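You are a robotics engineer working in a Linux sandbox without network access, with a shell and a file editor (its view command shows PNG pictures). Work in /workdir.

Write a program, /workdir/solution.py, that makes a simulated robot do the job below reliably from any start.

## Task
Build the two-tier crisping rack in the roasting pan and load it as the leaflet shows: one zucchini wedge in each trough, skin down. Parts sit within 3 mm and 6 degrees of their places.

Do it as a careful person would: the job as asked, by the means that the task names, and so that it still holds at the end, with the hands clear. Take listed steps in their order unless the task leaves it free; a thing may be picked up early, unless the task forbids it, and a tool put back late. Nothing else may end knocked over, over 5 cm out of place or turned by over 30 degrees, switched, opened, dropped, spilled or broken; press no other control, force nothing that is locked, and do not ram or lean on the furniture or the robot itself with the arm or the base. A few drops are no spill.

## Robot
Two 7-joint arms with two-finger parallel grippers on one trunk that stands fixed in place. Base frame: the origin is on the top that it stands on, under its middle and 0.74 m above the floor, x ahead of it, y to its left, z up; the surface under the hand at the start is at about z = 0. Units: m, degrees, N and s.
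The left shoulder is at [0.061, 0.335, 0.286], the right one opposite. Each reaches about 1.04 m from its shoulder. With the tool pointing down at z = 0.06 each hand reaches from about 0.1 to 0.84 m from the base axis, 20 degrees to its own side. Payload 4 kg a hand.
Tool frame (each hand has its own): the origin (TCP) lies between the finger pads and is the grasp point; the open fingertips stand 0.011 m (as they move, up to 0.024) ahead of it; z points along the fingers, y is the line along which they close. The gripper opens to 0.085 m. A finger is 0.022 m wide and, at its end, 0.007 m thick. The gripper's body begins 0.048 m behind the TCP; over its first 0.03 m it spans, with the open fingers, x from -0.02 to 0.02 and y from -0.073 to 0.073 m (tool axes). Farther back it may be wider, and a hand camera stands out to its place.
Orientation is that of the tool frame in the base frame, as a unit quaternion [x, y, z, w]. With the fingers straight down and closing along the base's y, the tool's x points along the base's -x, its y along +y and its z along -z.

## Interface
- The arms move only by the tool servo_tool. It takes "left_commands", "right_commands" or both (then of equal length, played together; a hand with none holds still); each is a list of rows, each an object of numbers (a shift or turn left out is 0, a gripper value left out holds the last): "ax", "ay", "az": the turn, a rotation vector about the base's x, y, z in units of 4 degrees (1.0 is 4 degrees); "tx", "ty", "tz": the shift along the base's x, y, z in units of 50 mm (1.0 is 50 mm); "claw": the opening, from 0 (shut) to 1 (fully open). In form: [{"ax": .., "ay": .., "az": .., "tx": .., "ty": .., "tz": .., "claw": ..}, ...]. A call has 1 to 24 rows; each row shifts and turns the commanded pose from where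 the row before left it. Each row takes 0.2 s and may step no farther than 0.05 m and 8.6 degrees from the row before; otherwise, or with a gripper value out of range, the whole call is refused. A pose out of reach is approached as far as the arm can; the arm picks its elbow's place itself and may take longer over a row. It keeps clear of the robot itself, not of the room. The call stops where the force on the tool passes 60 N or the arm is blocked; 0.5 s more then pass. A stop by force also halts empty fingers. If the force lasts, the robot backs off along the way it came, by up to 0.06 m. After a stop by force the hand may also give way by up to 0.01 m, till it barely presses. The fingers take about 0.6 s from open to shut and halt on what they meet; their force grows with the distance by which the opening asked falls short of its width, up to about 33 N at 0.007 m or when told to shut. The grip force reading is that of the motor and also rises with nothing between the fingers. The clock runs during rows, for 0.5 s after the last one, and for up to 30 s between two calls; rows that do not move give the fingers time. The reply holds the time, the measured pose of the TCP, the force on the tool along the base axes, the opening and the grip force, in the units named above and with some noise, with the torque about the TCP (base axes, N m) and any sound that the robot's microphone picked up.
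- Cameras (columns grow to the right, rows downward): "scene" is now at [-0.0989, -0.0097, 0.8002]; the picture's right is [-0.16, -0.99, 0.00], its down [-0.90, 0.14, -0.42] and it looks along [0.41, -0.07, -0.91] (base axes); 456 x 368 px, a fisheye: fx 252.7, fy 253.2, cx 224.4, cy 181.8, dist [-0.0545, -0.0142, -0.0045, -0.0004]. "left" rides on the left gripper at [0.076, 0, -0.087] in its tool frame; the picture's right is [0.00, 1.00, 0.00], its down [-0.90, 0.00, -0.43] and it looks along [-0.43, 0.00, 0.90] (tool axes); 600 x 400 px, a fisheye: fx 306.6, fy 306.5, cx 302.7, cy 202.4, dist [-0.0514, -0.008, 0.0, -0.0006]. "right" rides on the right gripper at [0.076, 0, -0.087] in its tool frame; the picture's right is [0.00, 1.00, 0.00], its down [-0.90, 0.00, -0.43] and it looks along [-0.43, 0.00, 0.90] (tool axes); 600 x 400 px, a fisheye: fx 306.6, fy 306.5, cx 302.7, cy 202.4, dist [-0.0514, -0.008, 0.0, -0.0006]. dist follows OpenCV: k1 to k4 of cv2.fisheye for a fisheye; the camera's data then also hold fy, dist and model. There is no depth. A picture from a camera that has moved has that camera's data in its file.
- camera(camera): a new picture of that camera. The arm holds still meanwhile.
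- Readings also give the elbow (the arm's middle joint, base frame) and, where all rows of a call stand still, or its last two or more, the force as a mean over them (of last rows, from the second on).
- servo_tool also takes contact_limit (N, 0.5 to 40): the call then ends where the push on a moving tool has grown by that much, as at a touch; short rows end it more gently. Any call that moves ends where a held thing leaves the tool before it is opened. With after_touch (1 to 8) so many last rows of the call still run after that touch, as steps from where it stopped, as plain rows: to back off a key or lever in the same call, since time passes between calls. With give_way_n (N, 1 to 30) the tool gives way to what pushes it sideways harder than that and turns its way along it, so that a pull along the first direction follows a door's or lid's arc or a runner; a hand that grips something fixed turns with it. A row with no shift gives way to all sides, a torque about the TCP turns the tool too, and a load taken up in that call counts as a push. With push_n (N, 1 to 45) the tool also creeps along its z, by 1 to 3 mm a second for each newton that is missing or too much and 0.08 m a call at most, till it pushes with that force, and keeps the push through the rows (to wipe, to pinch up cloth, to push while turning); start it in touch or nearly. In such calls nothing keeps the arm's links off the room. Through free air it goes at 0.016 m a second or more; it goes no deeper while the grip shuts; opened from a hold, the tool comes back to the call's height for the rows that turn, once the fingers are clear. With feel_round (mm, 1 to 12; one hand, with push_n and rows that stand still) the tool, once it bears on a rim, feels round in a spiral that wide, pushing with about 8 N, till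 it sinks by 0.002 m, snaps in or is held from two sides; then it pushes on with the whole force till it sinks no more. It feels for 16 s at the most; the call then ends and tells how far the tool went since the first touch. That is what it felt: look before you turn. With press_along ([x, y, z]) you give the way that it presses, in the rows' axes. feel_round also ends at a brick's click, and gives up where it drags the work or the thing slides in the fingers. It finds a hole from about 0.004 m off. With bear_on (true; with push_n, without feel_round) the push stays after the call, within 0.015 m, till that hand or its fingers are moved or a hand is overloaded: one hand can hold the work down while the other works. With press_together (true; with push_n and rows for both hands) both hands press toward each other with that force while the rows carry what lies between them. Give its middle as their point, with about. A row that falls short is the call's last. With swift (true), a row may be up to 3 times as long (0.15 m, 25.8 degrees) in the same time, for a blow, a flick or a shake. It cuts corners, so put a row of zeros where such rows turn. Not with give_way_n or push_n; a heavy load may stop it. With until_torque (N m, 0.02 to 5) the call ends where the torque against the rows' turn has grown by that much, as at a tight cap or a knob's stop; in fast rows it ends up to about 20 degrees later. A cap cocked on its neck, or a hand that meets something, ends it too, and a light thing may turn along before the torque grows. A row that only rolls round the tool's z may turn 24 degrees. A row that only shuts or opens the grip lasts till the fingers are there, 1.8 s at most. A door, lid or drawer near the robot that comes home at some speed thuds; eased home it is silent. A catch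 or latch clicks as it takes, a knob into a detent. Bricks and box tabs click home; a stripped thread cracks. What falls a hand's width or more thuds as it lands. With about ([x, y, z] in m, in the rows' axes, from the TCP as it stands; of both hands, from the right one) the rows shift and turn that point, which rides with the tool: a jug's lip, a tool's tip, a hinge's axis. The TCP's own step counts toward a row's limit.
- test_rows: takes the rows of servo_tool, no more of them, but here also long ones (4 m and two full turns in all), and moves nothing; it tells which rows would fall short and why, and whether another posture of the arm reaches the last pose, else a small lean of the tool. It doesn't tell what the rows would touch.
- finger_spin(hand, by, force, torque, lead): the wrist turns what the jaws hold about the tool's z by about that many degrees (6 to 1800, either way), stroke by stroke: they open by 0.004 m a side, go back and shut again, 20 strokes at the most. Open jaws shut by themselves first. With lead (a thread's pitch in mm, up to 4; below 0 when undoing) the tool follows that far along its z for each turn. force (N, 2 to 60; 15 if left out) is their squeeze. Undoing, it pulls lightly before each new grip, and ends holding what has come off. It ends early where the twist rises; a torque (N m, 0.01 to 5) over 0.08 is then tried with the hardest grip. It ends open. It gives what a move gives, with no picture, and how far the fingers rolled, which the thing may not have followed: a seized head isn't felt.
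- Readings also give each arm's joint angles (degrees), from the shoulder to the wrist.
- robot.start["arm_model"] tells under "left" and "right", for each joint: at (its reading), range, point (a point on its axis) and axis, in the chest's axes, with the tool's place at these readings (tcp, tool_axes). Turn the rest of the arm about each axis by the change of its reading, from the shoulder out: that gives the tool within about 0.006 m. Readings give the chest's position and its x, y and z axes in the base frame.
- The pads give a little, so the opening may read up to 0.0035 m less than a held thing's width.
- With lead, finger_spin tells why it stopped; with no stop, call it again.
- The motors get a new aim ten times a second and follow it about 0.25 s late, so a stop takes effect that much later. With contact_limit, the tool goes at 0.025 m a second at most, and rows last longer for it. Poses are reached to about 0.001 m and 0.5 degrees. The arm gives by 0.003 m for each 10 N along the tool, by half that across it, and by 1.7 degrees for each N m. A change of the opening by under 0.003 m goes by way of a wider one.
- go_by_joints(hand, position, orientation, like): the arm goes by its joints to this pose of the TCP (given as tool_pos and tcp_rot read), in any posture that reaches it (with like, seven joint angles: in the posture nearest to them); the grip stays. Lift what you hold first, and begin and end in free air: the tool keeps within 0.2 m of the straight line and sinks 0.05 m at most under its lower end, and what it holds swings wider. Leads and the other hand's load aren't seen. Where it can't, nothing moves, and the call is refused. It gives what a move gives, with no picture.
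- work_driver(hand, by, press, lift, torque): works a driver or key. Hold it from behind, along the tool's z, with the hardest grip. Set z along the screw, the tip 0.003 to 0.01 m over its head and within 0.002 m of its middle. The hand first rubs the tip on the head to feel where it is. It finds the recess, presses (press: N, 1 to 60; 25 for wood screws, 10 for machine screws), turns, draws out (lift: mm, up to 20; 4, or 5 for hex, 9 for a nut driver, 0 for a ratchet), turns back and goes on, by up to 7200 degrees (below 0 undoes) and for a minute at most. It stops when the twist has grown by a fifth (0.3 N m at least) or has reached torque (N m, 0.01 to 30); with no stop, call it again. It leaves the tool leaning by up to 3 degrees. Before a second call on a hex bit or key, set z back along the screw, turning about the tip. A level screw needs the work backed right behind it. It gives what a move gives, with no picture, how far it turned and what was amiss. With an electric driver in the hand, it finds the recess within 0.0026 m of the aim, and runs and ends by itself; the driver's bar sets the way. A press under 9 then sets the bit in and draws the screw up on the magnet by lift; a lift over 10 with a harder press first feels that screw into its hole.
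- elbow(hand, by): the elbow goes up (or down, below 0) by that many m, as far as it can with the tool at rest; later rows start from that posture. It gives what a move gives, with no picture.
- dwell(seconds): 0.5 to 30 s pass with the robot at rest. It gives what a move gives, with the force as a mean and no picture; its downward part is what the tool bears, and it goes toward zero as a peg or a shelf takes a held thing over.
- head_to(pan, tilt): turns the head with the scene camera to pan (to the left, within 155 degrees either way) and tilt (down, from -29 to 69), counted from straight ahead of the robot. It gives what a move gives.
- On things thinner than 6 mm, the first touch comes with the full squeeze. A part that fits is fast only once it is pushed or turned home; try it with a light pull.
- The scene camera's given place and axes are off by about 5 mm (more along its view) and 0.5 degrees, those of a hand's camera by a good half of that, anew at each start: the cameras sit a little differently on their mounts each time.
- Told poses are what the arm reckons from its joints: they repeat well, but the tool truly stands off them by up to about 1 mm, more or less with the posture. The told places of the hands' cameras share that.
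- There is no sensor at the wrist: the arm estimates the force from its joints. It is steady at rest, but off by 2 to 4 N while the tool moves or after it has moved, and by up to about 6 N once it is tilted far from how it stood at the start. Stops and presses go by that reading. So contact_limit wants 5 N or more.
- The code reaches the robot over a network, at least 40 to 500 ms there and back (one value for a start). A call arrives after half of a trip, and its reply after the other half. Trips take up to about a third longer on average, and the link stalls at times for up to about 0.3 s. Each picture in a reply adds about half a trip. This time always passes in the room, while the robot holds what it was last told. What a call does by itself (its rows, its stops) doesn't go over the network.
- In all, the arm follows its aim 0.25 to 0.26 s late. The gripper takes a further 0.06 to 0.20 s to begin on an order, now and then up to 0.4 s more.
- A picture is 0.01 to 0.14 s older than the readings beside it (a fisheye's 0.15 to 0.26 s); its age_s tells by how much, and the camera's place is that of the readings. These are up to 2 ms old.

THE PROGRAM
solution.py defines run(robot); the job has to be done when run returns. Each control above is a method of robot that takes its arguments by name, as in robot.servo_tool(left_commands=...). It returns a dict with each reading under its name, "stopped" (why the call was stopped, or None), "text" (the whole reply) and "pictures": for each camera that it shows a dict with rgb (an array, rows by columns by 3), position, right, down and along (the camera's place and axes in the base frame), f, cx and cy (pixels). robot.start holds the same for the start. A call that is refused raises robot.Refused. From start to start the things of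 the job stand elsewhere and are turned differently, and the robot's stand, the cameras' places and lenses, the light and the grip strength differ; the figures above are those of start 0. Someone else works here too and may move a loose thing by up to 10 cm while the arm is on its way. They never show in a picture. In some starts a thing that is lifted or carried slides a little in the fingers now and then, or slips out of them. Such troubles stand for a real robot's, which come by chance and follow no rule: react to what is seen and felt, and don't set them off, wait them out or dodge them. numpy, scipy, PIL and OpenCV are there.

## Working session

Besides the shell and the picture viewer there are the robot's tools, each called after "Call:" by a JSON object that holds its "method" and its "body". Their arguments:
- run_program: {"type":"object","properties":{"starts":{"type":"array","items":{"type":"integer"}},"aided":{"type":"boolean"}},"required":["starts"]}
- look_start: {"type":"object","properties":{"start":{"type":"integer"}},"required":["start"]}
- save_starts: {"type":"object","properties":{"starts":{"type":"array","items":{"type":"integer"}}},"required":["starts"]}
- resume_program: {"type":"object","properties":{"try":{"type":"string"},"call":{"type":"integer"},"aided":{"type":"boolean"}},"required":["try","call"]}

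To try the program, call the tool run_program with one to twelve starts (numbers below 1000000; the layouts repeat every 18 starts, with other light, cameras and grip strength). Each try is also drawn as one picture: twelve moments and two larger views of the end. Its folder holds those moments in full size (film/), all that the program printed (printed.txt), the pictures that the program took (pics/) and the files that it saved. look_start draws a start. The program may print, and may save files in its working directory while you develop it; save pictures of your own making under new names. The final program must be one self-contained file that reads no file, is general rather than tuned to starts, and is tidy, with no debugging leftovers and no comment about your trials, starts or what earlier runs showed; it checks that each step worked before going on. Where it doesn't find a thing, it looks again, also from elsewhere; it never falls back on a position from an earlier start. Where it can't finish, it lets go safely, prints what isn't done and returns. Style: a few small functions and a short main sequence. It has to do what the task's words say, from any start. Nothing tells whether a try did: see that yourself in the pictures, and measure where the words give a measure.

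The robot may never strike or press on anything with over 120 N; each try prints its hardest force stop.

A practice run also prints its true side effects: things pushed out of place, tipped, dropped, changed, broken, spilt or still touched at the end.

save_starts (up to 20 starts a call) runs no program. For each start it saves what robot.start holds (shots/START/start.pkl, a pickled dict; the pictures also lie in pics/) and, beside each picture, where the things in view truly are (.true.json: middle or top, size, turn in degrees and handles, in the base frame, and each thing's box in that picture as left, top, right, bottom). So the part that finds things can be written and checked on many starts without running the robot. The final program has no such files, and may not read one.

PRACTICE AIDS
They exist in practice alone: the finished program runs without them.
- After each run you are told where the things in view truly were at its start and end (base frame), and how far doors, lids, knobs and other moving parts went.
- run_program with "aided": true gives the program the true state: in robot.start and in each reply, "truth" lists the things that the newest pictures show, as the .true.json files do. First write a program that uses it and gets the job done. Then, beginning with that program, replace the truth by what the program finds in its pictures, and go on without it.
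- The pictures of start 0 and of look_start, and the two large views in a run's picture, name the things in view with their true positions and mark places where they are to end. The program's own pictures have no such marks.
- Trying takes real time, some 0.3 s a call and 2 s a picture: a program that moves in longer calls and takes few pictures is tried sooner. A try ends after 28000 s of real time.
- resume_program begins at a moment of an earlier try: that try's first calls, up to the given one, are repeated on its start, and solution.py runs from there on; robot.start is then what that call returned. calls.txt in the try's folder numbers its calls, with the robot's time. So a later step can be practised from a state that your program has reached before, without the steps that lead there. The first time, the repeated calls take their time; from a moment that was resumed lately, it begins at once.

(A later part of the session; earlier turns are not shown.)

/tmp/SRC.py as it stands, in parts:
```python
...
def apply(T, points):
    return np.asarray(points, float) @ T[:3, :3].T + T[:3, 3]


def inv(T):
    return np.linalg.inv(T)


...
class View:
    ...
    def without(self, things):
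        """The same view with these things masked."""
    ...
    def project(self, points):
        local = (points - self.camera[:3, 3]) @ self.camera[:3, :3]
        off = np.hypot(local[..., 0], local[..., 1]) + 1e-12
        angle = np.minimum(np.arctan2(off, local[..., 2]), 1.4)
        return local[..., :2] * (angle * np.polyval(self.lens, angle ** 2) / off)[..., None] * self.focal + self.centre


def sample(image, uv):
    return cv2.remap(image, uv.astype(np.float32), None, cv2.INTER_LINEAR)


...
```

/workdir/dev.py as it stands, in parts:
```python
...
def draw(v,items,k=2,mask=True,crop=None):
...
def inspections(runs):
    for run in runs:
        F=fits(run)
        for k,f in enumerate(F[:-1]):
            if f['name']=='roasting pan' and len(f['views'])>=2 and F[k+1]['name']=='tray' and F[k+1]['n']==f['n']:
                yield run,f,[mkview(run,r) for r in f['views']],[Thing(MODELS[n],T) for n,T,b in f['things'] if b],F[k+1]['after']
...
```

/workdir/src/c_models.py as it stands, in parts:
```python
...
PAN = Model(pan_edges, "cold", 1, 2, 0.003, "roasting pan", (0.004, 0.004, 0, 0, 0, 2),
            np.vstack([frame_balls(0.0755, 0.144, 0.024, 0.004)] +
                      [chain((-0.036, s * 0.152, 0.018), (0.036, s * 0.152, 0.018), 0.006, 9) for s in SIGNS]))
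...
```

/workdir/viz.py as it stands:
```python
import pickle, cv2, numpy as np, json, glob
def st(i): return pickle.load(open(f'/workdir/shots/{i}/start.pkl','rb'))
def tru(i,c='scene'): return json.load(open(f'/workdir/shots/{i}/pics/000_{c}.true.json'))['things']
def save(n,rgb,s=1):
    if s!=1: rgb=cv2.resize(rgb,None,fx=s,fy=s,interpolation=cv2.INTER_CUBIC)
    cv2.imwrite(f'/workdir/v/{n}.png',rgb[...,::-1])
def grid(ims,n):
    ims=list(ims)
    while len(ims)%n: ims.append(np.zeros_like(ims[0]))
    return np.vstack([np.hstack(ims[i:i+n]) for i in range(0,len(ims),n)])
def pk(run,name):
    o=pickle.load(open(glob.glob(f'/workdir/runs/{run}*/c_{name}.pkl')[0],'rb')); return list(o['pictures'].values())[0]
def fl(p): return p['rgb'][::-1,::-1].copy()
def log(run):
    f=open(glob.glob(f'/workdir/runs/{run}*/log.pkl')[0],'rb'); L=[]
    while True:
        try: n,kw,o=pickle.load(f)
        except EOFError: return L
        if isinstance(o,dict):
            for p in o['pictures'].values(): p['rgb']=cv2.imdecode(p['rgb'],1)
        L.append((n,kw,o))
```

```bash
cd /workdir; python3 rs.py 039 | cut -c1-220; echo; grep -nE "PICK|SHOVE|DRAW|TROUBLE|found|SEATED|STOP|PUTBACK|REFUSED" runs/039_start10/notes.txt | cut -c1-150 | tail -42
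```

```text
== 039_start7 L7 1618  2737 END | Not done: wedge on the upper tray out of place. | worst 4.9 mm 1 deg w[0,-87,26]:[-1,-2,0] y-1 t0 w[0,36,88]:[5,0,0] y0 t0
      96   166 SHOVE tray right seated open 0.022 [0.296, 0.075, 0.004] [-0.5, -1.7, 0.0] 0
     252   431 SHOVE tray right seated open 0.022 [0.294, 0.07, 0.004] [0.6, 3.2, 0.0] 0
     282   481 SHOVE tray right seated open 0.022 [0.295, 0.074, 0.004] [0.5, -0.4, 0.0] 0
     313   525 SHOVE tray right seated open 0.022 [0.297, 0.074, 0.004] [-1.5, -0.6, 0.0] 0
     482   821 TROUBLE the fingers landed on something beside the wedge
     556   948 SHOVE tray right seated open 0.022 [0.296, 0.073, 0.003] [-0.8, 0.9, 0.0] 0
     587   992 SHOVE tray right seated open 0.022 [0.296, 0.075, 0.004] [-0.7, -1.0, 0.0] 0
     618  1036 SHOVE wedge right seated open 0.000 [0.294, 0.039, 0.011] [7.1, 0.0, 0.0] 0
     649  1081 SHOVE wedge right seated open 0.000 [0.301, 0.039, 0.011] [-7.9, 0.0, 0.0] 0
     718  1194 SHOVE tray right seated open 0.022 [0.294, 0.074, 0.066] [1.6, -0.7, 0.0] -1
     747  1241 SHOVE wedge left loose open 0.016 [0.372, 0.515, 0.001] [-0.0, 12.0, -0.5] 0
     807  1366 TROUBLE there is no room to take the wedge
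     888  1495 SHOVE wedge right seated open 0.000 [0.297, -0.015, 0.073] [6.2, 0.0, 0.0] 0
     918  1536 SHOVE wedge right seated open 0.000 [0.302, -0.015, 0.073] [-6.7, 0.0, 0.0] 0
     948  1577 SHOVE wedge right loose open 0.016 [0.387, 0.395, 0.006] [-0.0, -6.0, 0.1] 0
     981  1645 TROUBLE the fingers landed on something beside the wedge
     1087  1840 TROUBLE there is no room to take the wedge
     1161  1961 SHOVE tray right seated open 0.022 [0.295, 0.074, 0.066] [0.6, -0.4, 0.0] 0
     1200  2027 TROUBLE there is no room to take the wedge
     1310  2219 DRAW right cost 3.8 [0.26, 0.538, 0.01] yaw 103 lean 36 helper 8
     1335  2289 PUTBACK
     1380  2382 SHOVE tray right seated open 0.022 [0.294, 0.074, 0.066] [3.6, -0.0, 0.0] 0
     1409  2430 SHOVE tray right seated open 0.022 [0.295, 0.073, 0.066] [1.0, 0.9, 0.0] 0
     1437  2469 SHOVE wedge right seated open 0.000 [0.291, 0.11, 0.074] [6.5, 0.0, 0.0] 0
     1467  2509 SHOVE tray right seated open 0.022 [0.295, 0.074, 0.066] [0.4, -0.2, 0.0] 0
     1495  2548 SHOVE wedge left seated open 0.000 [0.298, 0.11, 0.073] [-7.6, 0.0, 0.0] 0
     1526  2599 SHOVE wedge right seated open 0.000 [0.291, 0.109, 0.073] [8.5, 0.0, 0.0] 0
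     1557  2649 SHOVE wedge right seated open 0.000 [0.288, 0.162, 0.074] [8.1, 0.0, 0.0] 0
     1587  2690 SHOVE wedge right seated open 0.000 [0.294, 0.162, 0.074] [-6.5, 0.0, 0.0] 0
== 039_start9 L9 949  1496 END | Not done: upper tray out of place. | worst 4.0 mm 1 deg w[0,36,26]:[-2,0,0] y0 t0 w[0,87,26]:[-2,1,0] y1 t0 w[0,-87,88]:[2,0,0] y0 t0 w[0,-36,88]:[3,0,0] y0 t0 w[0,36,88]:[4,1,0] y0 t0 w[
     215   354 SHOVE tray left seated open 0.022 [0.336, -0.031, 0.004] [0.6, -0.5, 0.0] 0
     412   681 SHOVE tray right seated open 0.022 [0.336, -0.032, 0.066] [2.8, 0.5, 0.0] 0
     443   727 SHOVE tray right seated open 0.022 [0.336, -0.032, 0.065] [3.9, 0.5, 0.0] 0
     473   764 SHOVE tray right seated open 0.022 [0.336, -0.032, 0.066] [3.7, 0.0, 0.0] 0
     561   901 SHOVE wedge right loose open 0.016 [0.474, 0.208, 0.001] [0.0, 12.0, -0.6] 0
     610   980 DRAW right cost 3.5 [0.27, 0.437, 0.003] yaw 106 lean 28 helper 16
     635  1041 PUTBACK
     679  1119 SHOVE tray right seated open 0.022 [0.336, -0.032, 0.066] [4.3, 0.5, 0.0] 0
     707  1155 SHOVE tray right seated open 0.022 [0.336, -0.031, 0.065] [4.2, 0.0, 0.0] 0
     735  1190 SHOVE tray right seated open 0.022 [0.335, -0.031, 0.065] [4.9, -0.2, 0.0] -1
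     765  1227 SHOVE wedge left seated open 0.000 [0.336, -0.068, 0.073] [10.2, 0.0, 0.0] 0
     796  1275 SHOVE wedge right seated open 0.000 [0.331, 0.004, 0.073] [11.1, 0.0, 0.0] 0
     827  1324 SHOVE wedge right seated open 0.023 [0.338, 0.003, 0.07] [0.0, 0.0, 0.0] 0
     857  1359 SHOVE wedge left seated open 0.000 [0.341, -0.119, 0.074] [7.2, 0.0, 0.0] 0
     887  1406 SHOVE wedge right seated open 0.000 [0.327, 0.056, 0.074] [12.7, 0.0, 0.0] 0
     918  1454 SHOVE wedge right seated open 0.023 [0.334, 0.055, 0.07] [0.0, 0.0, 0.0] 0
== 039_start10 L10 1297  1916 END | Not done: lower tray missing; wedge on the lower tray missin | worst 10.5 mm 17 deg p[-48,-120,43]:[-1,-9,1] y0 t17 p[-48,120,43]:[3,-9,1] y0 t17 p[48,-120,43]:[-1,-10,1] y0 t17 p[48,1
     213   325 SHOVE tray right seated open 0.022 [0.304, 0.284, 0.004] [1.5, 1.5, 0.0] 0
     410   623 SHOVE tray right seated open 0.022 [0.304, 0.285, 0.066] [2.0, 0.7, 0.0] 0
     442   669 SHOVE tray right seated open 0.022 [0.305, 0.285, 0.066] [-1.1, 0.2, 0.0] 0
     559   832 SHOVE wedge left loose open 0.036 [0.293, 0.75, 0.006] [-76.1, 30.7, 7.2] 0
     580   877 SHOVE wedge left loose open 0.036 [0.261, 0.686, 0.015] [-43.3, -14.3, 15.0] 0
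     603   920 DRAW right cost 9.8 [0.274, 0.644, 0.021] yaw 83 lean 52 helper 0
     628   977 TROUBLE the wedge slipped in the fingers
     704  1081 TROUBLE the wedge on the upper tray is not in its place
     784  1182 TROUBLE the wedge on the upper tray is not in its place
     846  1271 TROUBLE the wedge on the upper tray is not in its place
     920  1370 TROUBLE the upper tray is not in its place
     1000  1476 TROUBLE the lower tray is not in its place
     1054  1545 found ro0.52 pl0.50 le0.79 tr0.69 we0.86 we0.85 we0.78 weS71_0.54 poL0.29 poL0.26 poL0.25 po0.24 cl0.00
     1065  1575 TROUBLE the fingers landed on something beside the wedge
     1132  1656 found ro0.50 pl0.57 le0.76 tr0.67 we0.85 we0.78 we0.77 weS68_0.59 po0.25 poL0.22 poL0.21 poL0.20 cl0.00
     1144  1690 TROUBLE the fingers landed on something beside the wedge
     1216  1774 found ro0.67 pl0.55 le0.76 tr0.65 we0.82 we0.80 we0.78 weS71_0.65 poL0.23 po0.22 po0.21 cl0.00
     1227  1806 TROUBLE the fingers landed on something beside the wedge
     1282  1876 found ro0.75 pl0.50 le0.70 tr0.65 we0.83 we0.81 we0.73 weS62_0.57 poL0.29 poL0.27 poL0.24 poL0.21 cl0.00
     1293  1906 TROUBLE the fingers landed on something beside the wedge
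== 039_start15 L15 1695  2684 END | Not done: wedge on the lower tray out of place. | worst 4.5 mm 1 deg t[0,0,90]:[2,1,0] y0 t0 p[48,-120,43]:[2,1,0] y0 t0 w[0,-87,88]:[3,0,0] y0 t0 w[0,-36,88]:[4,1,0] y0 t0 w[0,36,88]:
      96   152 SHOVE tray left seated open 0.022 [0.307, -0.231, 0.004] [0.1, 0.5, 0.0] 0
     129   206 SHOVE tray left seated open 0.022 [0.308, -0.229, 0.004] [-0.5, -1.7, 0.0] 0
     162   263 SHOVE tray left seated open 0.022 [0.308, -0.229, 0.004] [-1.0, -1.4, 0.0] 0
     323   532 SHOVE wedge left seated open 0.023 [0.307, -0.192, 0.011] [0.0, 0.0, 0.0] 0
     482   798 SHOVE wedge left seated open 0.023 [0.31, -0.316, 0.012] [0.0, 0.0, 0.0] 0
     515   853 SHOVE wedge left seated open 0.023 [0.309, -0.316, 0.012] [0.0, 0.0, 0.0] 0
     545   906 SHOVE wedge left seated open 0.023 [0.305, -0.193, 0.01] [0.0, 0.0, 0.0] 0
     578   960 SHOVE wedge left seated open 0.000 [0.304, -0.193, 0.01] [7.2, 0.0, 0.0] 0
     611  1016 SHOVE wedge left seated open 0.023 [0.309, -0.314, 0.012] [0.0, 0.0, 0.0] 0
     679  1126 SHOVE tray left seated open 0.022 [0.308, -0.23, 0.066] [2.5, -0.9, 0.0] 0
     709  1177 SHOVE tray left seated open 0.022 [0.308, -0.231, 0.066] [3.2, 0.2, 0.0] 0
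     741  1229 SHOVE tray left seated open 0.022 [0.308, -0.231, 0.066] [3.9, 0.5, 0.0] 0
     830  1375 SHOVE wedge right loose open 0.016 [0.389, 0.061, 0.009] [0.0, -17.8, 6.6] 0
     852  1408 SHOVE wedge right loose open 0.016 [0.372, 0.062, 0.008] [0.0, 5.6, -2.1] 0
     874  1436 SHOVE wedge right loose open 0.016 [0.375, 0.062, 0.007] [0.0, 11.0, -4.8] 0
     896  1464 SHOVE wedge right loose open 0.016 [0.385, 0.061, 0.007] [-0.0, 5.5, -2.5] 0
     918  1494 SHOVE wedge right loose open 0.016 [0.387, 0.059, 0.008] [0.0, 5.4, -2.5] 0
     940  1523 SHOVE wedge right loose open 0.016 [0.392, 0.058, 0.007] [0.0, 5.3, -2.7] 0
     962  1552 SHOVE wedge right loose open 0.016 [0.396, 0.057, 0.009] [0.0, 5.1, -3.2] 0
     984  1581 SHOVE wedge right loose open 0.016 [0.399, 0.057, 0.01] [0.0, 4.6, -3.8] 0
     1015  1625 TROUBLE there is no room to take the wedge
     1090  1727 SHOVE tray left seated open 0.022 [0.307, -0.232, 0.066] [2.9, 1.5, 0.0] 0
     1122  1779 SHOVE tray left seated open 0.022 [0.308, -0.231, 0.066] [2.9, 0.7, 0.0] 1
     1154  1831 SHOVE tray left seated open 0.022 [0.308, -0.232, 0.066] [3.6, 0.8, 0.0] 0
     1186  1884 SHOVE wedge left seated open 0.000 [0.305, -0.321, 0.074] [13.0, 0.0, 0.0] 0
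     1218  1940 SHOVE wedge left seated open 0.000 [0.312, -0.32, 0.073] [5.8, 0.0, 0.0] 0
     1250  1994 SHOVE wedge right seated open 0.000 [0.315, -0.319, 0.073] [-5.9, 0.0, 0.0] 0
     1280  2029 SHOVE wedge left seated open 0.000 [0.306, -0.144, 0.074] [8.4, 0.0, 0.0] 0
     1312  2082 SHOVE wedge right loose open 0.016 [0.404, 0.057, 0.007] [0.0, -12.0, 0.5] 0
     1333  2113 SHOVE wedge right loose open 0.016 [0.392, 0.056, 0.006] [0.0, 6.0, -0.3] -12
     1355  2141 SHOVE wedge right loose open 0.016 [0.398, 0.055, 0.006] [0.0, -6.0, 0.3] 0
     1443  2273 SHOVE tray left seated open 0.022 [0.308, -0.23, 0.066] [3.7, -0.2, 0.0] 0
     1475  2326 SHOVE tray left seated open 0.022 [0.307, -0.231, 0.066] [4.5, 0.2, 0.0] 0
     1507  2379 SHOVE tray left seated open 0.022 [0.308, -0.231, 0.066] [2.8, 0.1, 0.0] 0
     1538  2431 SHOVE wedge left seated open 0.000 [0.309, -0.266, 0.073] [7.5, 0.0, 0.0] 0
     1570  2485 SHOVE wedge left seated open 0.000 [0.307, -0.194, 0.073] [7.8, 0.0, 0.0] 0
     1602  2539 SHOVE wedge right seated open 0.000 [0.312, -0.141, 0.073] [-6.1, 0.0, 0.0] 0
     1632  2575 SHOVE wedge left seated open 0.023 [0.312, -0.195, 0.072] [0.0, 0.0, 0.0] 0
     1664  2627 SHOVE wedge left seated open 0.023 [0.311, -0.192, 0.073] [0.0, 0.0, 0.0] 0
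== 039_start16 L16 711  1104 END | The rack is built and loaded. | worst 1.9 mm 1 deg 
     213   349 SHOVE tray right seated open 0.022 [0.282, 0.124, 0.004] [-0.5, -3.9, 0.0] 0
     243   394 SHOVE wedge right seated open 0.000 [0.279, 0.084, 0.011] [6.2, 0.0, 0.0] 0
     445   713 SHOVE tray right seated open 0.022 [0.282, 0.12, 0.065] [-0.2, 0.6, 0.0] 0
     473   755 SHOVE tray right seated open 0.022 [0.283, 0.119, 0.065] [0.4, -0.0, 0.0] 1
     625   993 SHOVE wedge right seated open 0.000 [0.285, 0.208, 0.072] [-5.9, 0.0, 0.0] 0
     652  1027 SHOVE wedge right seated open 0.000 [0.284, 0.155, 0.072] [-6.7, 0.0, 0.0] 0
     682  1064 SHOVE tray right seated open 0.022 [0.282, 0.119, 0.065] [0.7, -0.1, 0.0] 1
== 039_start17 L17 631  1000 END | The rack is built and loaded. | worst 2.1 mm 2 deg 
     384   625 SHOVE tray left seated open 0.022 [0.309, -0.132, 0.066] [1.4, -0.0, 0.0] 0
     415   672 SHOVE tray left seated open 0.022 [0.309, -0.133, 0.066] [-0.8, -0.1, 0.0] 0
     445   706 SHOVE tray left seated open 0.022 [0.309, -0.134, 0.065] [2.4, 0.5, 0.0] -1
     599   947 SHOVE tray left seated open 0.022 [0.31, -0.132, 0.066] [1.9, 0.1, 0.0] 0

140:304   461 SEATED post misfit 0.64 [-0.9, -1.7, -0.7] [-0.1, -0.2, -0.7]
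141:304   461 PICK post left cost 1.0 [0.139, -0.177, 0.036] yaw 0 lean 0 off 0 -> post [0.048, 0.12]
155:333   509 SEATED post misfit 0.21 [0.6, 0.1, 0.7] [-0.0, -0.4, -0.5]
156:333   509 PICK post left cost 1.1 [0.104, -0.177, 0.035] yaw 30 lean 15 off -4 -> post [-0.048, 0.12]
169:362   552 SEATED post misfit 0.10 [-0.1, 0.3, -0.0] [-0.1, -0.2, -0.8]
185:371   563 PICK tray right cost 0.2 [0.28, -0.05, 0.012] yaw -0 lean 0 off 0 -> upper tray [0.0, 0.0]
198:400   605 SEATED upper tray misfit 0.72 [0.8, -0.2, -0.4] [-0.1, -0.2, -0.6]
202:410   623 SHOVE tray right seated open 0.022 [0.304, 0.285, 0.066] [2.0, 0.7, 0.0] 0
213:442   669 SHOVE tray right seated open 0.022 [0.305, 0.285, 0.066] [-1.1, 0.2, 0.0] 0
224:474   715 PICK wedge left cost 0.9 [0.421, 0.742, -0.001] yaw 61 lean 0 off 10 -> wedge on the upper tray [0.0, -0.087]
238:502   753 SEATED wedge on the upper tray misfit 0.19 [0.5, -0.6, -0.5] [-0.5, -0.4, -0.6]
239:502   753 PICK wedge left cost 1.2 [0.447, 0.284, 0.0] yaw -21 lean 7 off -10 -> wedge on the upper tray [0.0, 0.087]
252:530   789 SEATED wedge on the upper tray misfit 0.35 [-0.7, -0.4, -0.4] [0.7, -0.9, -0.7]
253:530   789 PICK wedge left cost 3.7 [0.155, 0.588, -0.002] yaw 68 lean 7 off -10 -> wedge on the upper tray [0.0, -0.036]
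267:559   832 SEATED wedge on the upper tray misfit 0.52 [-0.3, -1.6, -0.7] [-0.3, -0.5, 0.0]
268:559   832 SHOVE wedge left loose open 0.036 [0.293, 0.75, 0.006] [-76.1, 30.7, 7.2] 0
276:580   877 SHOVE wedge left loose open 0.036 [0.261, 0.686, 0.015] [-43.3, -14.3, 15.0] 0
284:603   920 DRAW right cost 9.8 [0.274, 0.644, 0.021] yaw 83 lean 52 helper 0
290:624   963 STOP servo_tool stopped in row 13 (right hand): the held thing left the tool; the commanded pose is now the measured one
291:628   977 TROUBLE the wedge slipped in the fingers
294:695  1061 found ro0.94 pl0.53 le0.76 tr0.67 we0.85 we0.83 we0.86 we0.84 po0.72 po0.79 po0.91 po0.74 tr0.63 we0.75 we0.90 we0.85 we0.87 cl0.00
299:704  1081 TROUBLE the wedge on the upper tray is not in its place
301:775  1162 found ro1.00 pl0.52 le0.78 tr0.67 we0.85 we0.83 we0.86 we0.84 po0.72 po0.79 po0.91 po0.74 tr0.34 we0.90 we0.85 we0.90 we0.84 cl0.00
306:784  1182 TROUBLE the wedge on the upper tray is not in its place
308:837  1252 found ro1.00 pl0.49 le0.77 tr0.67 we0.85 we0.83 we0.86 we0.84 po0.72 po0.79 po0.91 po0.74 tr0.35 we0.85 we0.88 we0.86 we0.81 cl0.00
313:846  1271 TROUBLE the wedge on the upper tray is not in its place
315:911  1349 found ro1.00 pl0.52 le0.71 tr0.67 we0.85 we0.83 we0.86 we0.84 po0.72 po0.79 po0.91 po0.74 tr0.36 we0.83 we0.81 we0.76 weS66_0.53 cl0.00
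318:920  1370 TROUBLE the upper tray is not in its place
320:991  1452 found ro0.71 pl0.51 le0.84 tr0.67 we0.85 we0.83 we0.86 we0.84 po0.72 po0.79 po0.91 po0.74 tr0.70 we0.86 we0.83 we0.80 weS66_0.59 cl0.00
323:1000  1476 TROUBLE the lower tray is not in its place
325:1054  1545 found ro0.52 pl0.50 le0.79 tr0.69 we0.86 we0.85 we0.78 weS71_0.54 poL0.29 poL0.26 poL0.25 po0.24 cl0.00
326:1054  1545 PICK wedge right cost 5.9 [0.301, 0.223, 0.076] yaw -0 lean 7 off -40 -> spare spot [0.4380000000000004, 0.24400000000000133]
331:1065  1575 TROUBLE the fingers landed on something beside the wedge
333:1132  1656 found ro0.50 pl0.57 le0.76 tr0.67 we0.85 we0.78 we0.77 weS68_0.59 po0.25 poL0.22 poL0.21 poL0.20 cl0.00
334:1132  1656 PICK wedge left cost 2.3 [0.303, 0.35, 0.076] yaw -1 lean 7 off 10 -> spare spot [0.4380000000000004, 0.3320000000000014]
338:1144  1690 TROUBLE the fingers landed on something beside the wedge
340:1216  1774 found ro0.67 pl0.55 le0.76 tr0.65 we0.82 we0.80 we0.78 weS71_0.65 poL0.23 po0.22 po0.21 cl0.00
341:1216  1774 PICK wedge right cost 5.8 [0.301, 0.225, 0.075] yaw -1 lean 7 off -40 -> spare spot [0.4380000000000004, 0.18000000000000127]
346:1227  1806 TROUBLE the fingers landed on something beside the wedge
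348:1282  1876 found ro0.75 pl0.50 le0.70 tr0.65 we0.83 we0.81 we0.73 weS62_0.57 poL0.29 poL0.27 poL0.24 poL0.21 cl0.00
349:1282  1876 PICK wedge right cost 1.1 [0.304, 0.354, 0.075] yaw -2 lean 7 off -0 -> spare spot [0.4460000000000004, 0.28400000000000136]
353:1293  1906 TROUBLE the fingers landed on something beside the wedge
```

```bash
cd /workdir && for s in 9 15 7 16 17 10; do echo == $s; grep -E "fit roasting pan  2|fit tray  2" runs/039_start$s/notes.txt | awk '{n=$1; if ($4=="roasting") {p=$0; pn=n} else if (n==pn) {match(p,/ [0-9]\.[0-9][0-9] (OK|NO)/); sh=substr(p,RSTART,RLENGTH); match(p,/err \[[^]]*\]/); a=substr(p,RSTART+4,RLENGTH-4); match($0,/err \[[^]]*\]/); print n, sh, a, substr($0,RSTART+4,RLENGTH-4)}}' | awk 'NR%2==1' | head -9; done
```

```text
== 9
90  0.88 OK [-0.0, 0.4, 0.0] [0.2, -0.3, -0.3]
247  0.81 OK [-0.3, 0.6, 0.0] [0.7, 0.0, 0.4]
412  0.93 OK [2.8, 1.0, 0.0] [-0.0, 0.4, 0.2]
473  0.89 OK [3.9, 0.6, 0.0] [0.3, 0.4, -0.3]
679  0.85 OK [3.8, 0.9, 0.0] [0.6, 0.1, -0.3]
735  0.82 OK [4.1, 0.8, 0.0] [0.3, 0.8, -0.6]
796  0.93 OK [4.0, 1.1, 0.0] [-0.0, 1.0, -0.2]
857  0.88 OK [4.1, 0.7, 0.0] [0.5, 0.7, -0.3]
918  0.88 OK [3.9, 0.7, 0.0] [0.4, 0.7, -0.3]
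== 15
96  0.94 OK [1.3, -0.4, 0.0] [1.1, -0.8, 0.1]
162  0.90 OK [1.1, -0.3, 0.0] [1.0, 0.2, 0.0]
323  1.00 OK [1.4, -0.4, 0.0] [1.5, -0.7, 0.3]
482  0.85 OK [1.5, -0.5, 0.0] [1.5, -1.0, -0.5]
545  0.93 OK [1.3, -0.3, 0.0] [1.5, -0.6, -0.0]
611  0.99 OK [1.4, -0.3, 0.0] [1.6, -0.5, -0.0]
679  0.84 OK [4.1, -0.3, 0.0] [1.4, -0.4, 0.1]
741  0.88 OK [5.6, -0.5, 0.0] [1.5, -1.0, -0.2]
1090  0.82 OK [3.9, -0.2, 0.0] [0.8, 0.2, -0.4]
== 7
96  0.94 OK [1.6, 0.4, 0.0] [1.9, 1.1, 0.0]
252  0.92 OK [0.0, 0.6, 0.0] [0.5, 1.3, -0.5]
313  0.96 OK [1.5, 0.5, 0.0] [1.7, 1.0, 0.0]
470  0.88 OK [-0.0, 0.4, 0.0] [-0.2, 0.5, -0.9]
587  0.88 OK [1.3, 0.6, 0.0] [1.9, 0.5, -0.3]
649  0.92 OK [1.8, 0.4, 0.0] [2.2, 0.9, -0.5]
718  0.81 OK [1.3, 0.9, 0.0] [0.5, 0.3, -0.1]
888  0.96 OK [1.5, 0.6, 0.0] [2.1, 0.9, -0.2]
948  0.96 OK [1.7, 0.6, 0.0] [2.1, 0.8, -0.1]
== 16
90  0.95 OK [1.7, -0.7, 0.0] [0.9, -0.4, -0.5]
243  0.89 OK [1.7, -0.7, 0.0] [1.7, -0.3, -0.4]
398  0.82 OK [1.6, -0.6, 0.0] [1.0, -0.2, -0.9]
445  0.93 OK [1.7, 0.5, 0.0] [0.7, 1.0, -0.5]
501  0.92 OK [1.3, -0.6, 0.0] [0.7, -0.0, -1.1]
652  0.90 OK [0.9, -0.5, 0.0] [0.5, -0.4, -0.8]
710  1.00 OK [1.0, -0.6, 0.0] [0.6, -0.8, -1.0]
== 17
96  0.95 OK [0.5, 0.7, 0.0] [0.6, 1.1, 0.4]
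346  0.93 OK [-0.4, 0.1, 0.0] [-0.0, 0.1, -0.1]
415  1.00 OK [-0.6, -0.1, 0.0] [-0.8, 0.0, -0.5]
475  0.92 OK [-0.3, 0.1, 0.0] [-0.6, 0.2, -0.6]
630  0.94 OK [-0.5, -0.1, 0.0] [-0.7, -0.1, -0.5]
== 10
91  0.71 OK [1.2, 0.4, 0.0] [1.3, 0.3, -0.3]
246  0.73 OK [1.6, 0.5, 0.0] [1.8, 1.1, -0.3]
410  0.87 OK [4.0, 0.7, 0.0] [1.9, 1.0, -0.1]
474  0.81 OK [2.1, 0.6, 0.0] [1.2, 0.4, -0.2]
784  0.88 OK [1.6, 0.6, 0.0] [0.5, 21.5, -3.4]
920  0.71 OK [4.3, 0.6, 0.0] [1.7, 20.9, -3.1]
```

```bash
cd /workdir && cat > t72.py <<'E'
from dev import *
run=sys.argv[1]; ims=[]
for r,f,V,things,tr in inspections([run]):
    if f['n'] in map(int,sys.argv[2:]):
        t=[t for t in V[0].truth if t['name']=='roasting pan'][0]
        T=f['after'].copy(); T[:2,3]=t['centre'][:2]
        print(f['n'],f['before'][:3,3],f['after'][:3,3],f['share'],tr[:3,3],t['centre'])
        for v in V[-1:]:
            ims.append(draw(v.without(things),[(PAN,f['after'])],k=2)[60:560,350:1150]); ims.append(draw(v,[(PAN,T)],k=2)[60:560,350:1150])
save('a',grid(ims,2))
E
python3 t72.py 039_start9 473
```

```text
473 [ 0.3399 -0.031   0.    ] [ 0.3399 -0.0314  0.    ] 0.8883333476084583 [ 0.3363 -0.0316  0.0657] [0.336, -0.032, 0.012]
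```

View /workdir/v/a.png

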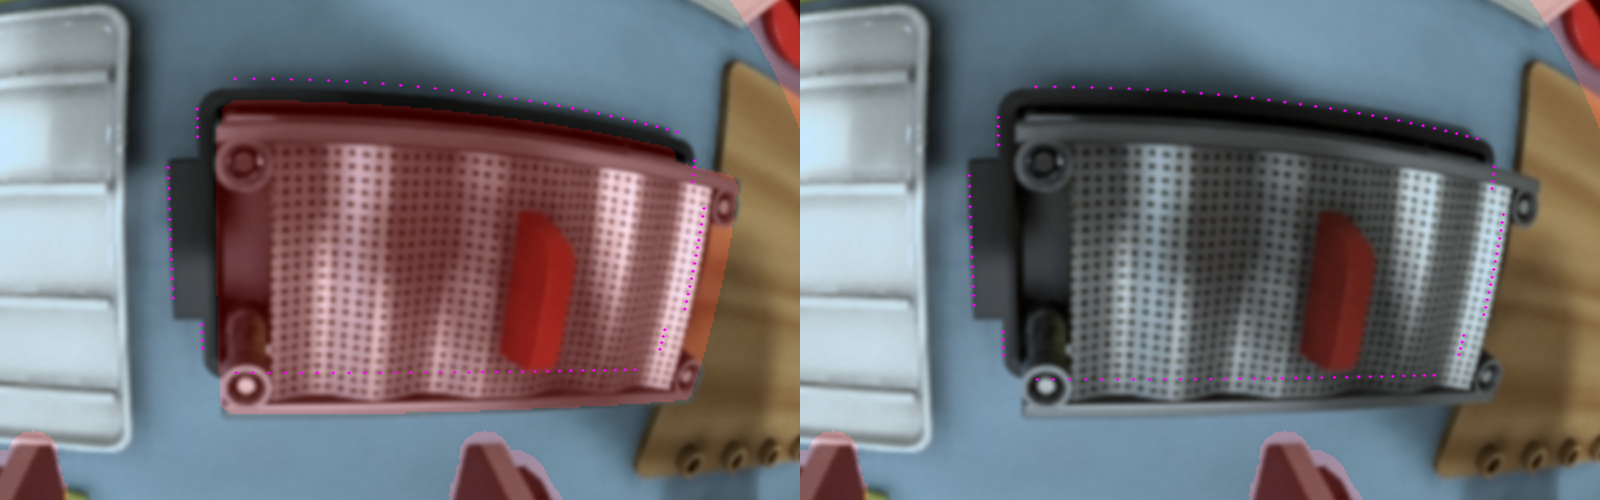

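```bash
cd /workdir && cat > t73.py <<'E'
from dev import *
for run,n in (('039_start9',473),('039_start15',741),('039_start17',475)):
  for r,f,V,things,tr in inspections([run]):
    if f['n']==n:
        t=[t for t in V[0].truth if t['name']=='roasting pan'][0]
        T=f['after'].copy(); T[:2,3]=t['centre'][:2]
        for v in V:
            s=np.sign(apply(inv(T),v.camera[:3,3])[0])
            ds=np.arange(-0.006,0.0121,0.001)
            P=apply(T,np.array([[(s*(0.0762+d),y,0.023) for d in ds] for y in np.linspace(-0.08,0.08,30)]))
            uv=v.project(P)
            for ch in ('cold','grey','blue'): print(run[-2:],ch,sample(getattr(v,ch),uv).mean(0).round().astype(int).tolist())
E
python3 t73.py
```

```text
t9 cold [4, 4, 5, 5, 6, 8, 11, 15, 19, 24, 31, 38, 43, 46, 47, 48, 49, 50, 51]
t9 grey [34, 39, 42, 44, 46, 51, 58, 66, 74, 84, 100, 118, 130, 136, 139, 142, 145, 148, 151]
t9 blue [4, 5, 5, 5, 6, 7, 9, 11, 12, 14, 15, 16, 16, 16, 16, 16, 16, 16, 16]
t9 cold [0, 0, 0, 0, 1, 5, 10, 14, 18, 21, 24, 28, 30, 32, 33, 34, 35, 37, 38]
t9 grey [18, 19, 20, 21, 23, 30, 41, 50, 56, 63, 71, 80, 87, 91, 94, 98, 101, 105, 108]
t9 blue [-1, -1, -1, 0, 2, 7, 11, 13, 15, 16, 16, 16, 17, 17, 17, 17, 17, 17, 17]
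15 cold [1, 2, 3, 3, 3, 4, 5, 8, 11, 14, 18, 25, 32, 36, 38, 39, 40, 41, 42]
15 grey [21, 28, 31, 34, 36, 38, 41, 47, 53, 57, 65, 82, 97, 106, 111, 115, 119, 122, 123]
15 blue [2, 3, 4, 4, 4, 5, 6, 8, 10, 11, 13, 15, 16, 16, 16, 16, 16, 16, 16]
15 cold [-1, 0, 0, 0, 0, 1, 2, 4, 8, 13, 16, 21, 29, 37, 41, 43, 44, 45, 45]
15 grey [12, 20, 24, 25, 27, 28, 30, 35, 45, 54, 59, 68, 88, 108, 117, 122, 125, 126, 127]
15 blue [-2, 0, 0, 0, 1, 1, 2, 5, 8, 11, 13, 14, 16, 17, 17, 17, 17, 17, 17]
17 cold [2, 2, 2, 3, 6, 10, 14, 18, 20, 23, 24, 26, 27, 28, 29, 29, 30, 31, 32]
17 grey [28, 29, 31, 32, 37, 46, 55, 60, 66, 72, 77, 81, 84, 87, 89, 91, 93, 96, 98]
17 blue [2, 2, 3, 4, 6, 10, 12, 14, 14, 15, 15, 15, 15, 15, 15, 15, 15, 15, 15]
17 cold [0, 0, 0, 0, 1, 3, 6, 10, 13, 17, 20, 24, 27, 29, 30, 31, 32, 33, 34]
17 grey [17, 19, 21, 22, 24, 28, 35, 42, 48, 56, 64, 73, 80, 85, 89, 92, 94, 97, 99]
17 blue [-1, -1, -1, 0, 1, 4, 7, 10, 12, 14, 15, 15, 16, 16, 16, 16, 16, 17, 17]
```

```bash
cd /workdir && for r in runs/03[89]_*; do grep -B9 -E "SEATED (upper|lower) tray" $r/notes.txt | grep -E "fit roasting|lower gap" | awk '{if ($3=="lower") printf "gap %s | ", $5; else {match($0,/err \[[^]]*\]/); printf "%s ", substr($0,RSTART+4,RLENGTH-11)}}'; echo; done; sed -n '/^618 /,/^679 /p' runs/039_start7/notes.txt | grep -vE "post|insp lower" | cut -c1-140 | head -40
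```

```text
gap -2.2 | [-0.9, -1. [-0.9, -1. gap -0.1 | 
gap -1.9 | [0.1, -2. [0.1, -2. gap -0.0 | gap -1.2 | [1.7, 0. [0.9, 0. gap 0.5 | 
gap -1.1 | [-0.7, -1. [-0.6, -1. gap -0.4 | gap -2.5 | [-0.4, -1. [-0.6, -1. gap -0.5 | 
gap -1.7 | [1.6, -0. [0.2, -0. gap 0.1 | gap -2.4 | [1.3, 0. [1.0, -0. gap 0.1 | 
gap -1.7 | [1.2, -1. [0.8, -1. gap -0.6 | gap -2.2 | [0.8, 0. [0.5, 0. gap 0.5 | 
gap -1.5 | [0.1, 0. [-0.4, 0. gap 0.1 | gap -2.0 | [0.3, 0. [-0.1, 0. gap 0.4 | 
gap -1.9 | [1.5, 1. [0.9, 0. gap 0.2 | gap -2.1 | [0.0, 0. [-0.3, 0. gap 0.2 | 
gap -1.9 | [-0.2, 0. [-0.1, 0. gap -0.5 | gap -1.7 | [0.3, 0. [0.1, -0. gap -0.2 | 
618  1036   fit roasting pan  2 0.90 OK [-0.1, -0.2, 0.0] [0.0, 0.0, 0.0] err [1.2, 0.4, 0.0] tilt 0/0
618  1036   fit tray  2 0.77 OK [0.1, 0.4, -0.0] [0.1, -0.0, -0.1] err [1.6, 1.0, -0.4] tilt 0/0
618  1036   fit wedge  2 0.84 OK [-0.2, 0.1, -0.0] [0.4, 0.2, -0.0] err [0.6, 0.7, -0.8] tilt 1/0
618  1036  insp wedge on the lower tray misfit 1.16 [-3.1, 1.7, -0.8] [1.3, -0.4, -0.3]
618  1036   fit wedge  2 0.79 OK [0.1, -0.1, 0.1] [-0.5, 0.0, 0.2] err [1.3, 1.0, -0.2] tilt 2/0
618  1036  insp wedge on the lower tray misfit 0.41 [-1.0, -0.8, -0.2] [-1.8, -1.0, -0.4]
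618  1036   fit wedge  2 0.88 OK [0.1, -0.1, 0.1] [0.5, 0.2, -0.1] err [1.1, 0.2, -1.4] tilt 5/0
618  1036  insp wedge on the lower tray misfit 0.76 [0.1, -0.2, -1.3] [4.4, -1.1, -0.7]
618  1036   fit wedge  2 0.91 OK [-0.0, -0.1, 0.2] [-0.4, -0.0, -0.1] err [2.0, 0.5, 0.3] tilt 0/0
618  1036  insp wedge on the lower tray misfit 0.41 [-0.0, 1.2, 0.3] [0.1, -0.1, -0.6]
618  1036 SHOVE wedge right seated open 0.000 [0.294, 0.039, 0.011] [7.1, 0.0, 0.0] 0
623  1044   fit wedge  1 0.88 OK [1.3, -0.4, -1.0] [0.2, -1.7, -0.1] err [1.5, 0.3, -1.8] tilt 3/0
624  1047   grip 0.000 -> 0.0000 24.8
627  1050   fit wedge  2 0.86 OK [-0.6, -0.5, 0.9] [-1.9, 3.0, 0.0] err [1.6, 0.2, -1.0] tilt 1/0
630  1056   lower gap 0.2  xy [0.3, 0.2] [2.1, 1.6, 0.5]
631  1057   grip 0.000 -> 0.0000 24.8
636  1063   grip 0.000 -> 0.0000 25.2
640  1068   fit wedge  1 0.83 OK [-0.5, -0.4, 0.6] [-1.1, -0.6, -0.0] err [2.0, 0.3, -0.5] tilt 2/0
649  1081   fit roasting pan  2 0.92 OK [0.6, -0.0, 0.0] [0.0, 0.0, -0.0] err [1.8, 0.4, 0.0] tilt 0/0
649  1081   fit tray  2 0.83 OK [0.0, -0.0, -0.1] [0.0, -0.0, -0.0] err [2.2, 0.9, -0.5] tilt 0/0
649  1081   fit wedge  2 0.84 OK [-0.3, 1.3, 0.3] [1.3, -0.3, 0.3] err [2.2, 1.2, -0.3] tilt 0/0
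649  1081  insp wedge on the lower tray misfit 1.40 [3.9, 1.5, -0.3] [-0.2, 0.0, -0.1]
649  1081   fit wedge  2 0.77 OK [-0.0, 0.1, 0.0] [-0.1, -0.1, 0.0] err [1.9, 1.1, -0.2] tilt 2/0
649  1081  insp wedge on the lower tray misfit 0.41 [-0.9, -0.7, -0.2] [-1.9, -1.1, -0.4]
649  1081   fit wedge  2 0.90 OK [0.0, 0.0, 0.1] [-0.7, 0.1, 0.2] err [1.7, 0.3, -1.3] tilt 4/0
649  1081  insp wedge on the lower tray misfit 0.64 [0.1, -0.2, -1.3] [3.7, -1.0, -0.5]
649  1081   fit wedge  2 0.90 OK [0.0, 0.1, 0.1] [0.0, 0.0, 0.1] err [2.8, 0.6, 0.4] tilt 0/0
649  1081  insp wedge on the lower tray misfit 0.43 [0.1, 1.3, 0.4] [0.1, -0.1, -0.5]
649  1081 SHOVE wedge right seated open 0.000 [0.301, 0.039, 0.011] [-7.9, 0.0, 0.0] 0
654  1088   fit wedge  1 0.93 OK [0.4, -0.1, -0.3] [-0.7, -2.6, -0.3] err [1.9, 1.3, -0.7] tilt 3/0
655  1091   grip 0.000 -> 0.0000 25.4
658  1094   fit wedge  2 0.57 OK [-0.3, -0.1, 0.0] [-1.3, -0.7, 0.0] err [1.4, 1.5, -0.7] tilt 4/0
661  1100   lower gap -0.8  xy [-0.2, -0.2] [3.1, 2.2, 0.5]
662  1102   grip 0.000 -> 0.0000 25.1
667  1108   grip 0.000 -> 0.0000 24.7
671  1113   fit wedge  1 0.96 OK [2.9, -0.8, -0.1] [0.1, 2.2, -0.2] err [2.1, 0.5, -1.0] tilt 2/0
680  1126   fit roasting pan  2 0.95 OK [-0.5, -0.1, 0.0] [0.0, 0.0, -0.0] err [1.3, 0.3, 0.0] tilt 0/0
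680  1126   fit tray  2 0.79 OK [-0.0, -0.1, 0.0] [0.1, 0.0, 0.0] err [1.8, 0.8, -0.5] tilt 0/0
680  1126   fit wedge  2 0.84 OK [0.2, 0.7, 0.2] [2.4, 0.2, 0.0] err [1.9, 0.5, -0.8] tilt 1/0
680  1126  insp wedge on the lower tray misfit 0.54 [-0.8, 1.3, -0.8] [0.4, -0.9, -0.5]
```

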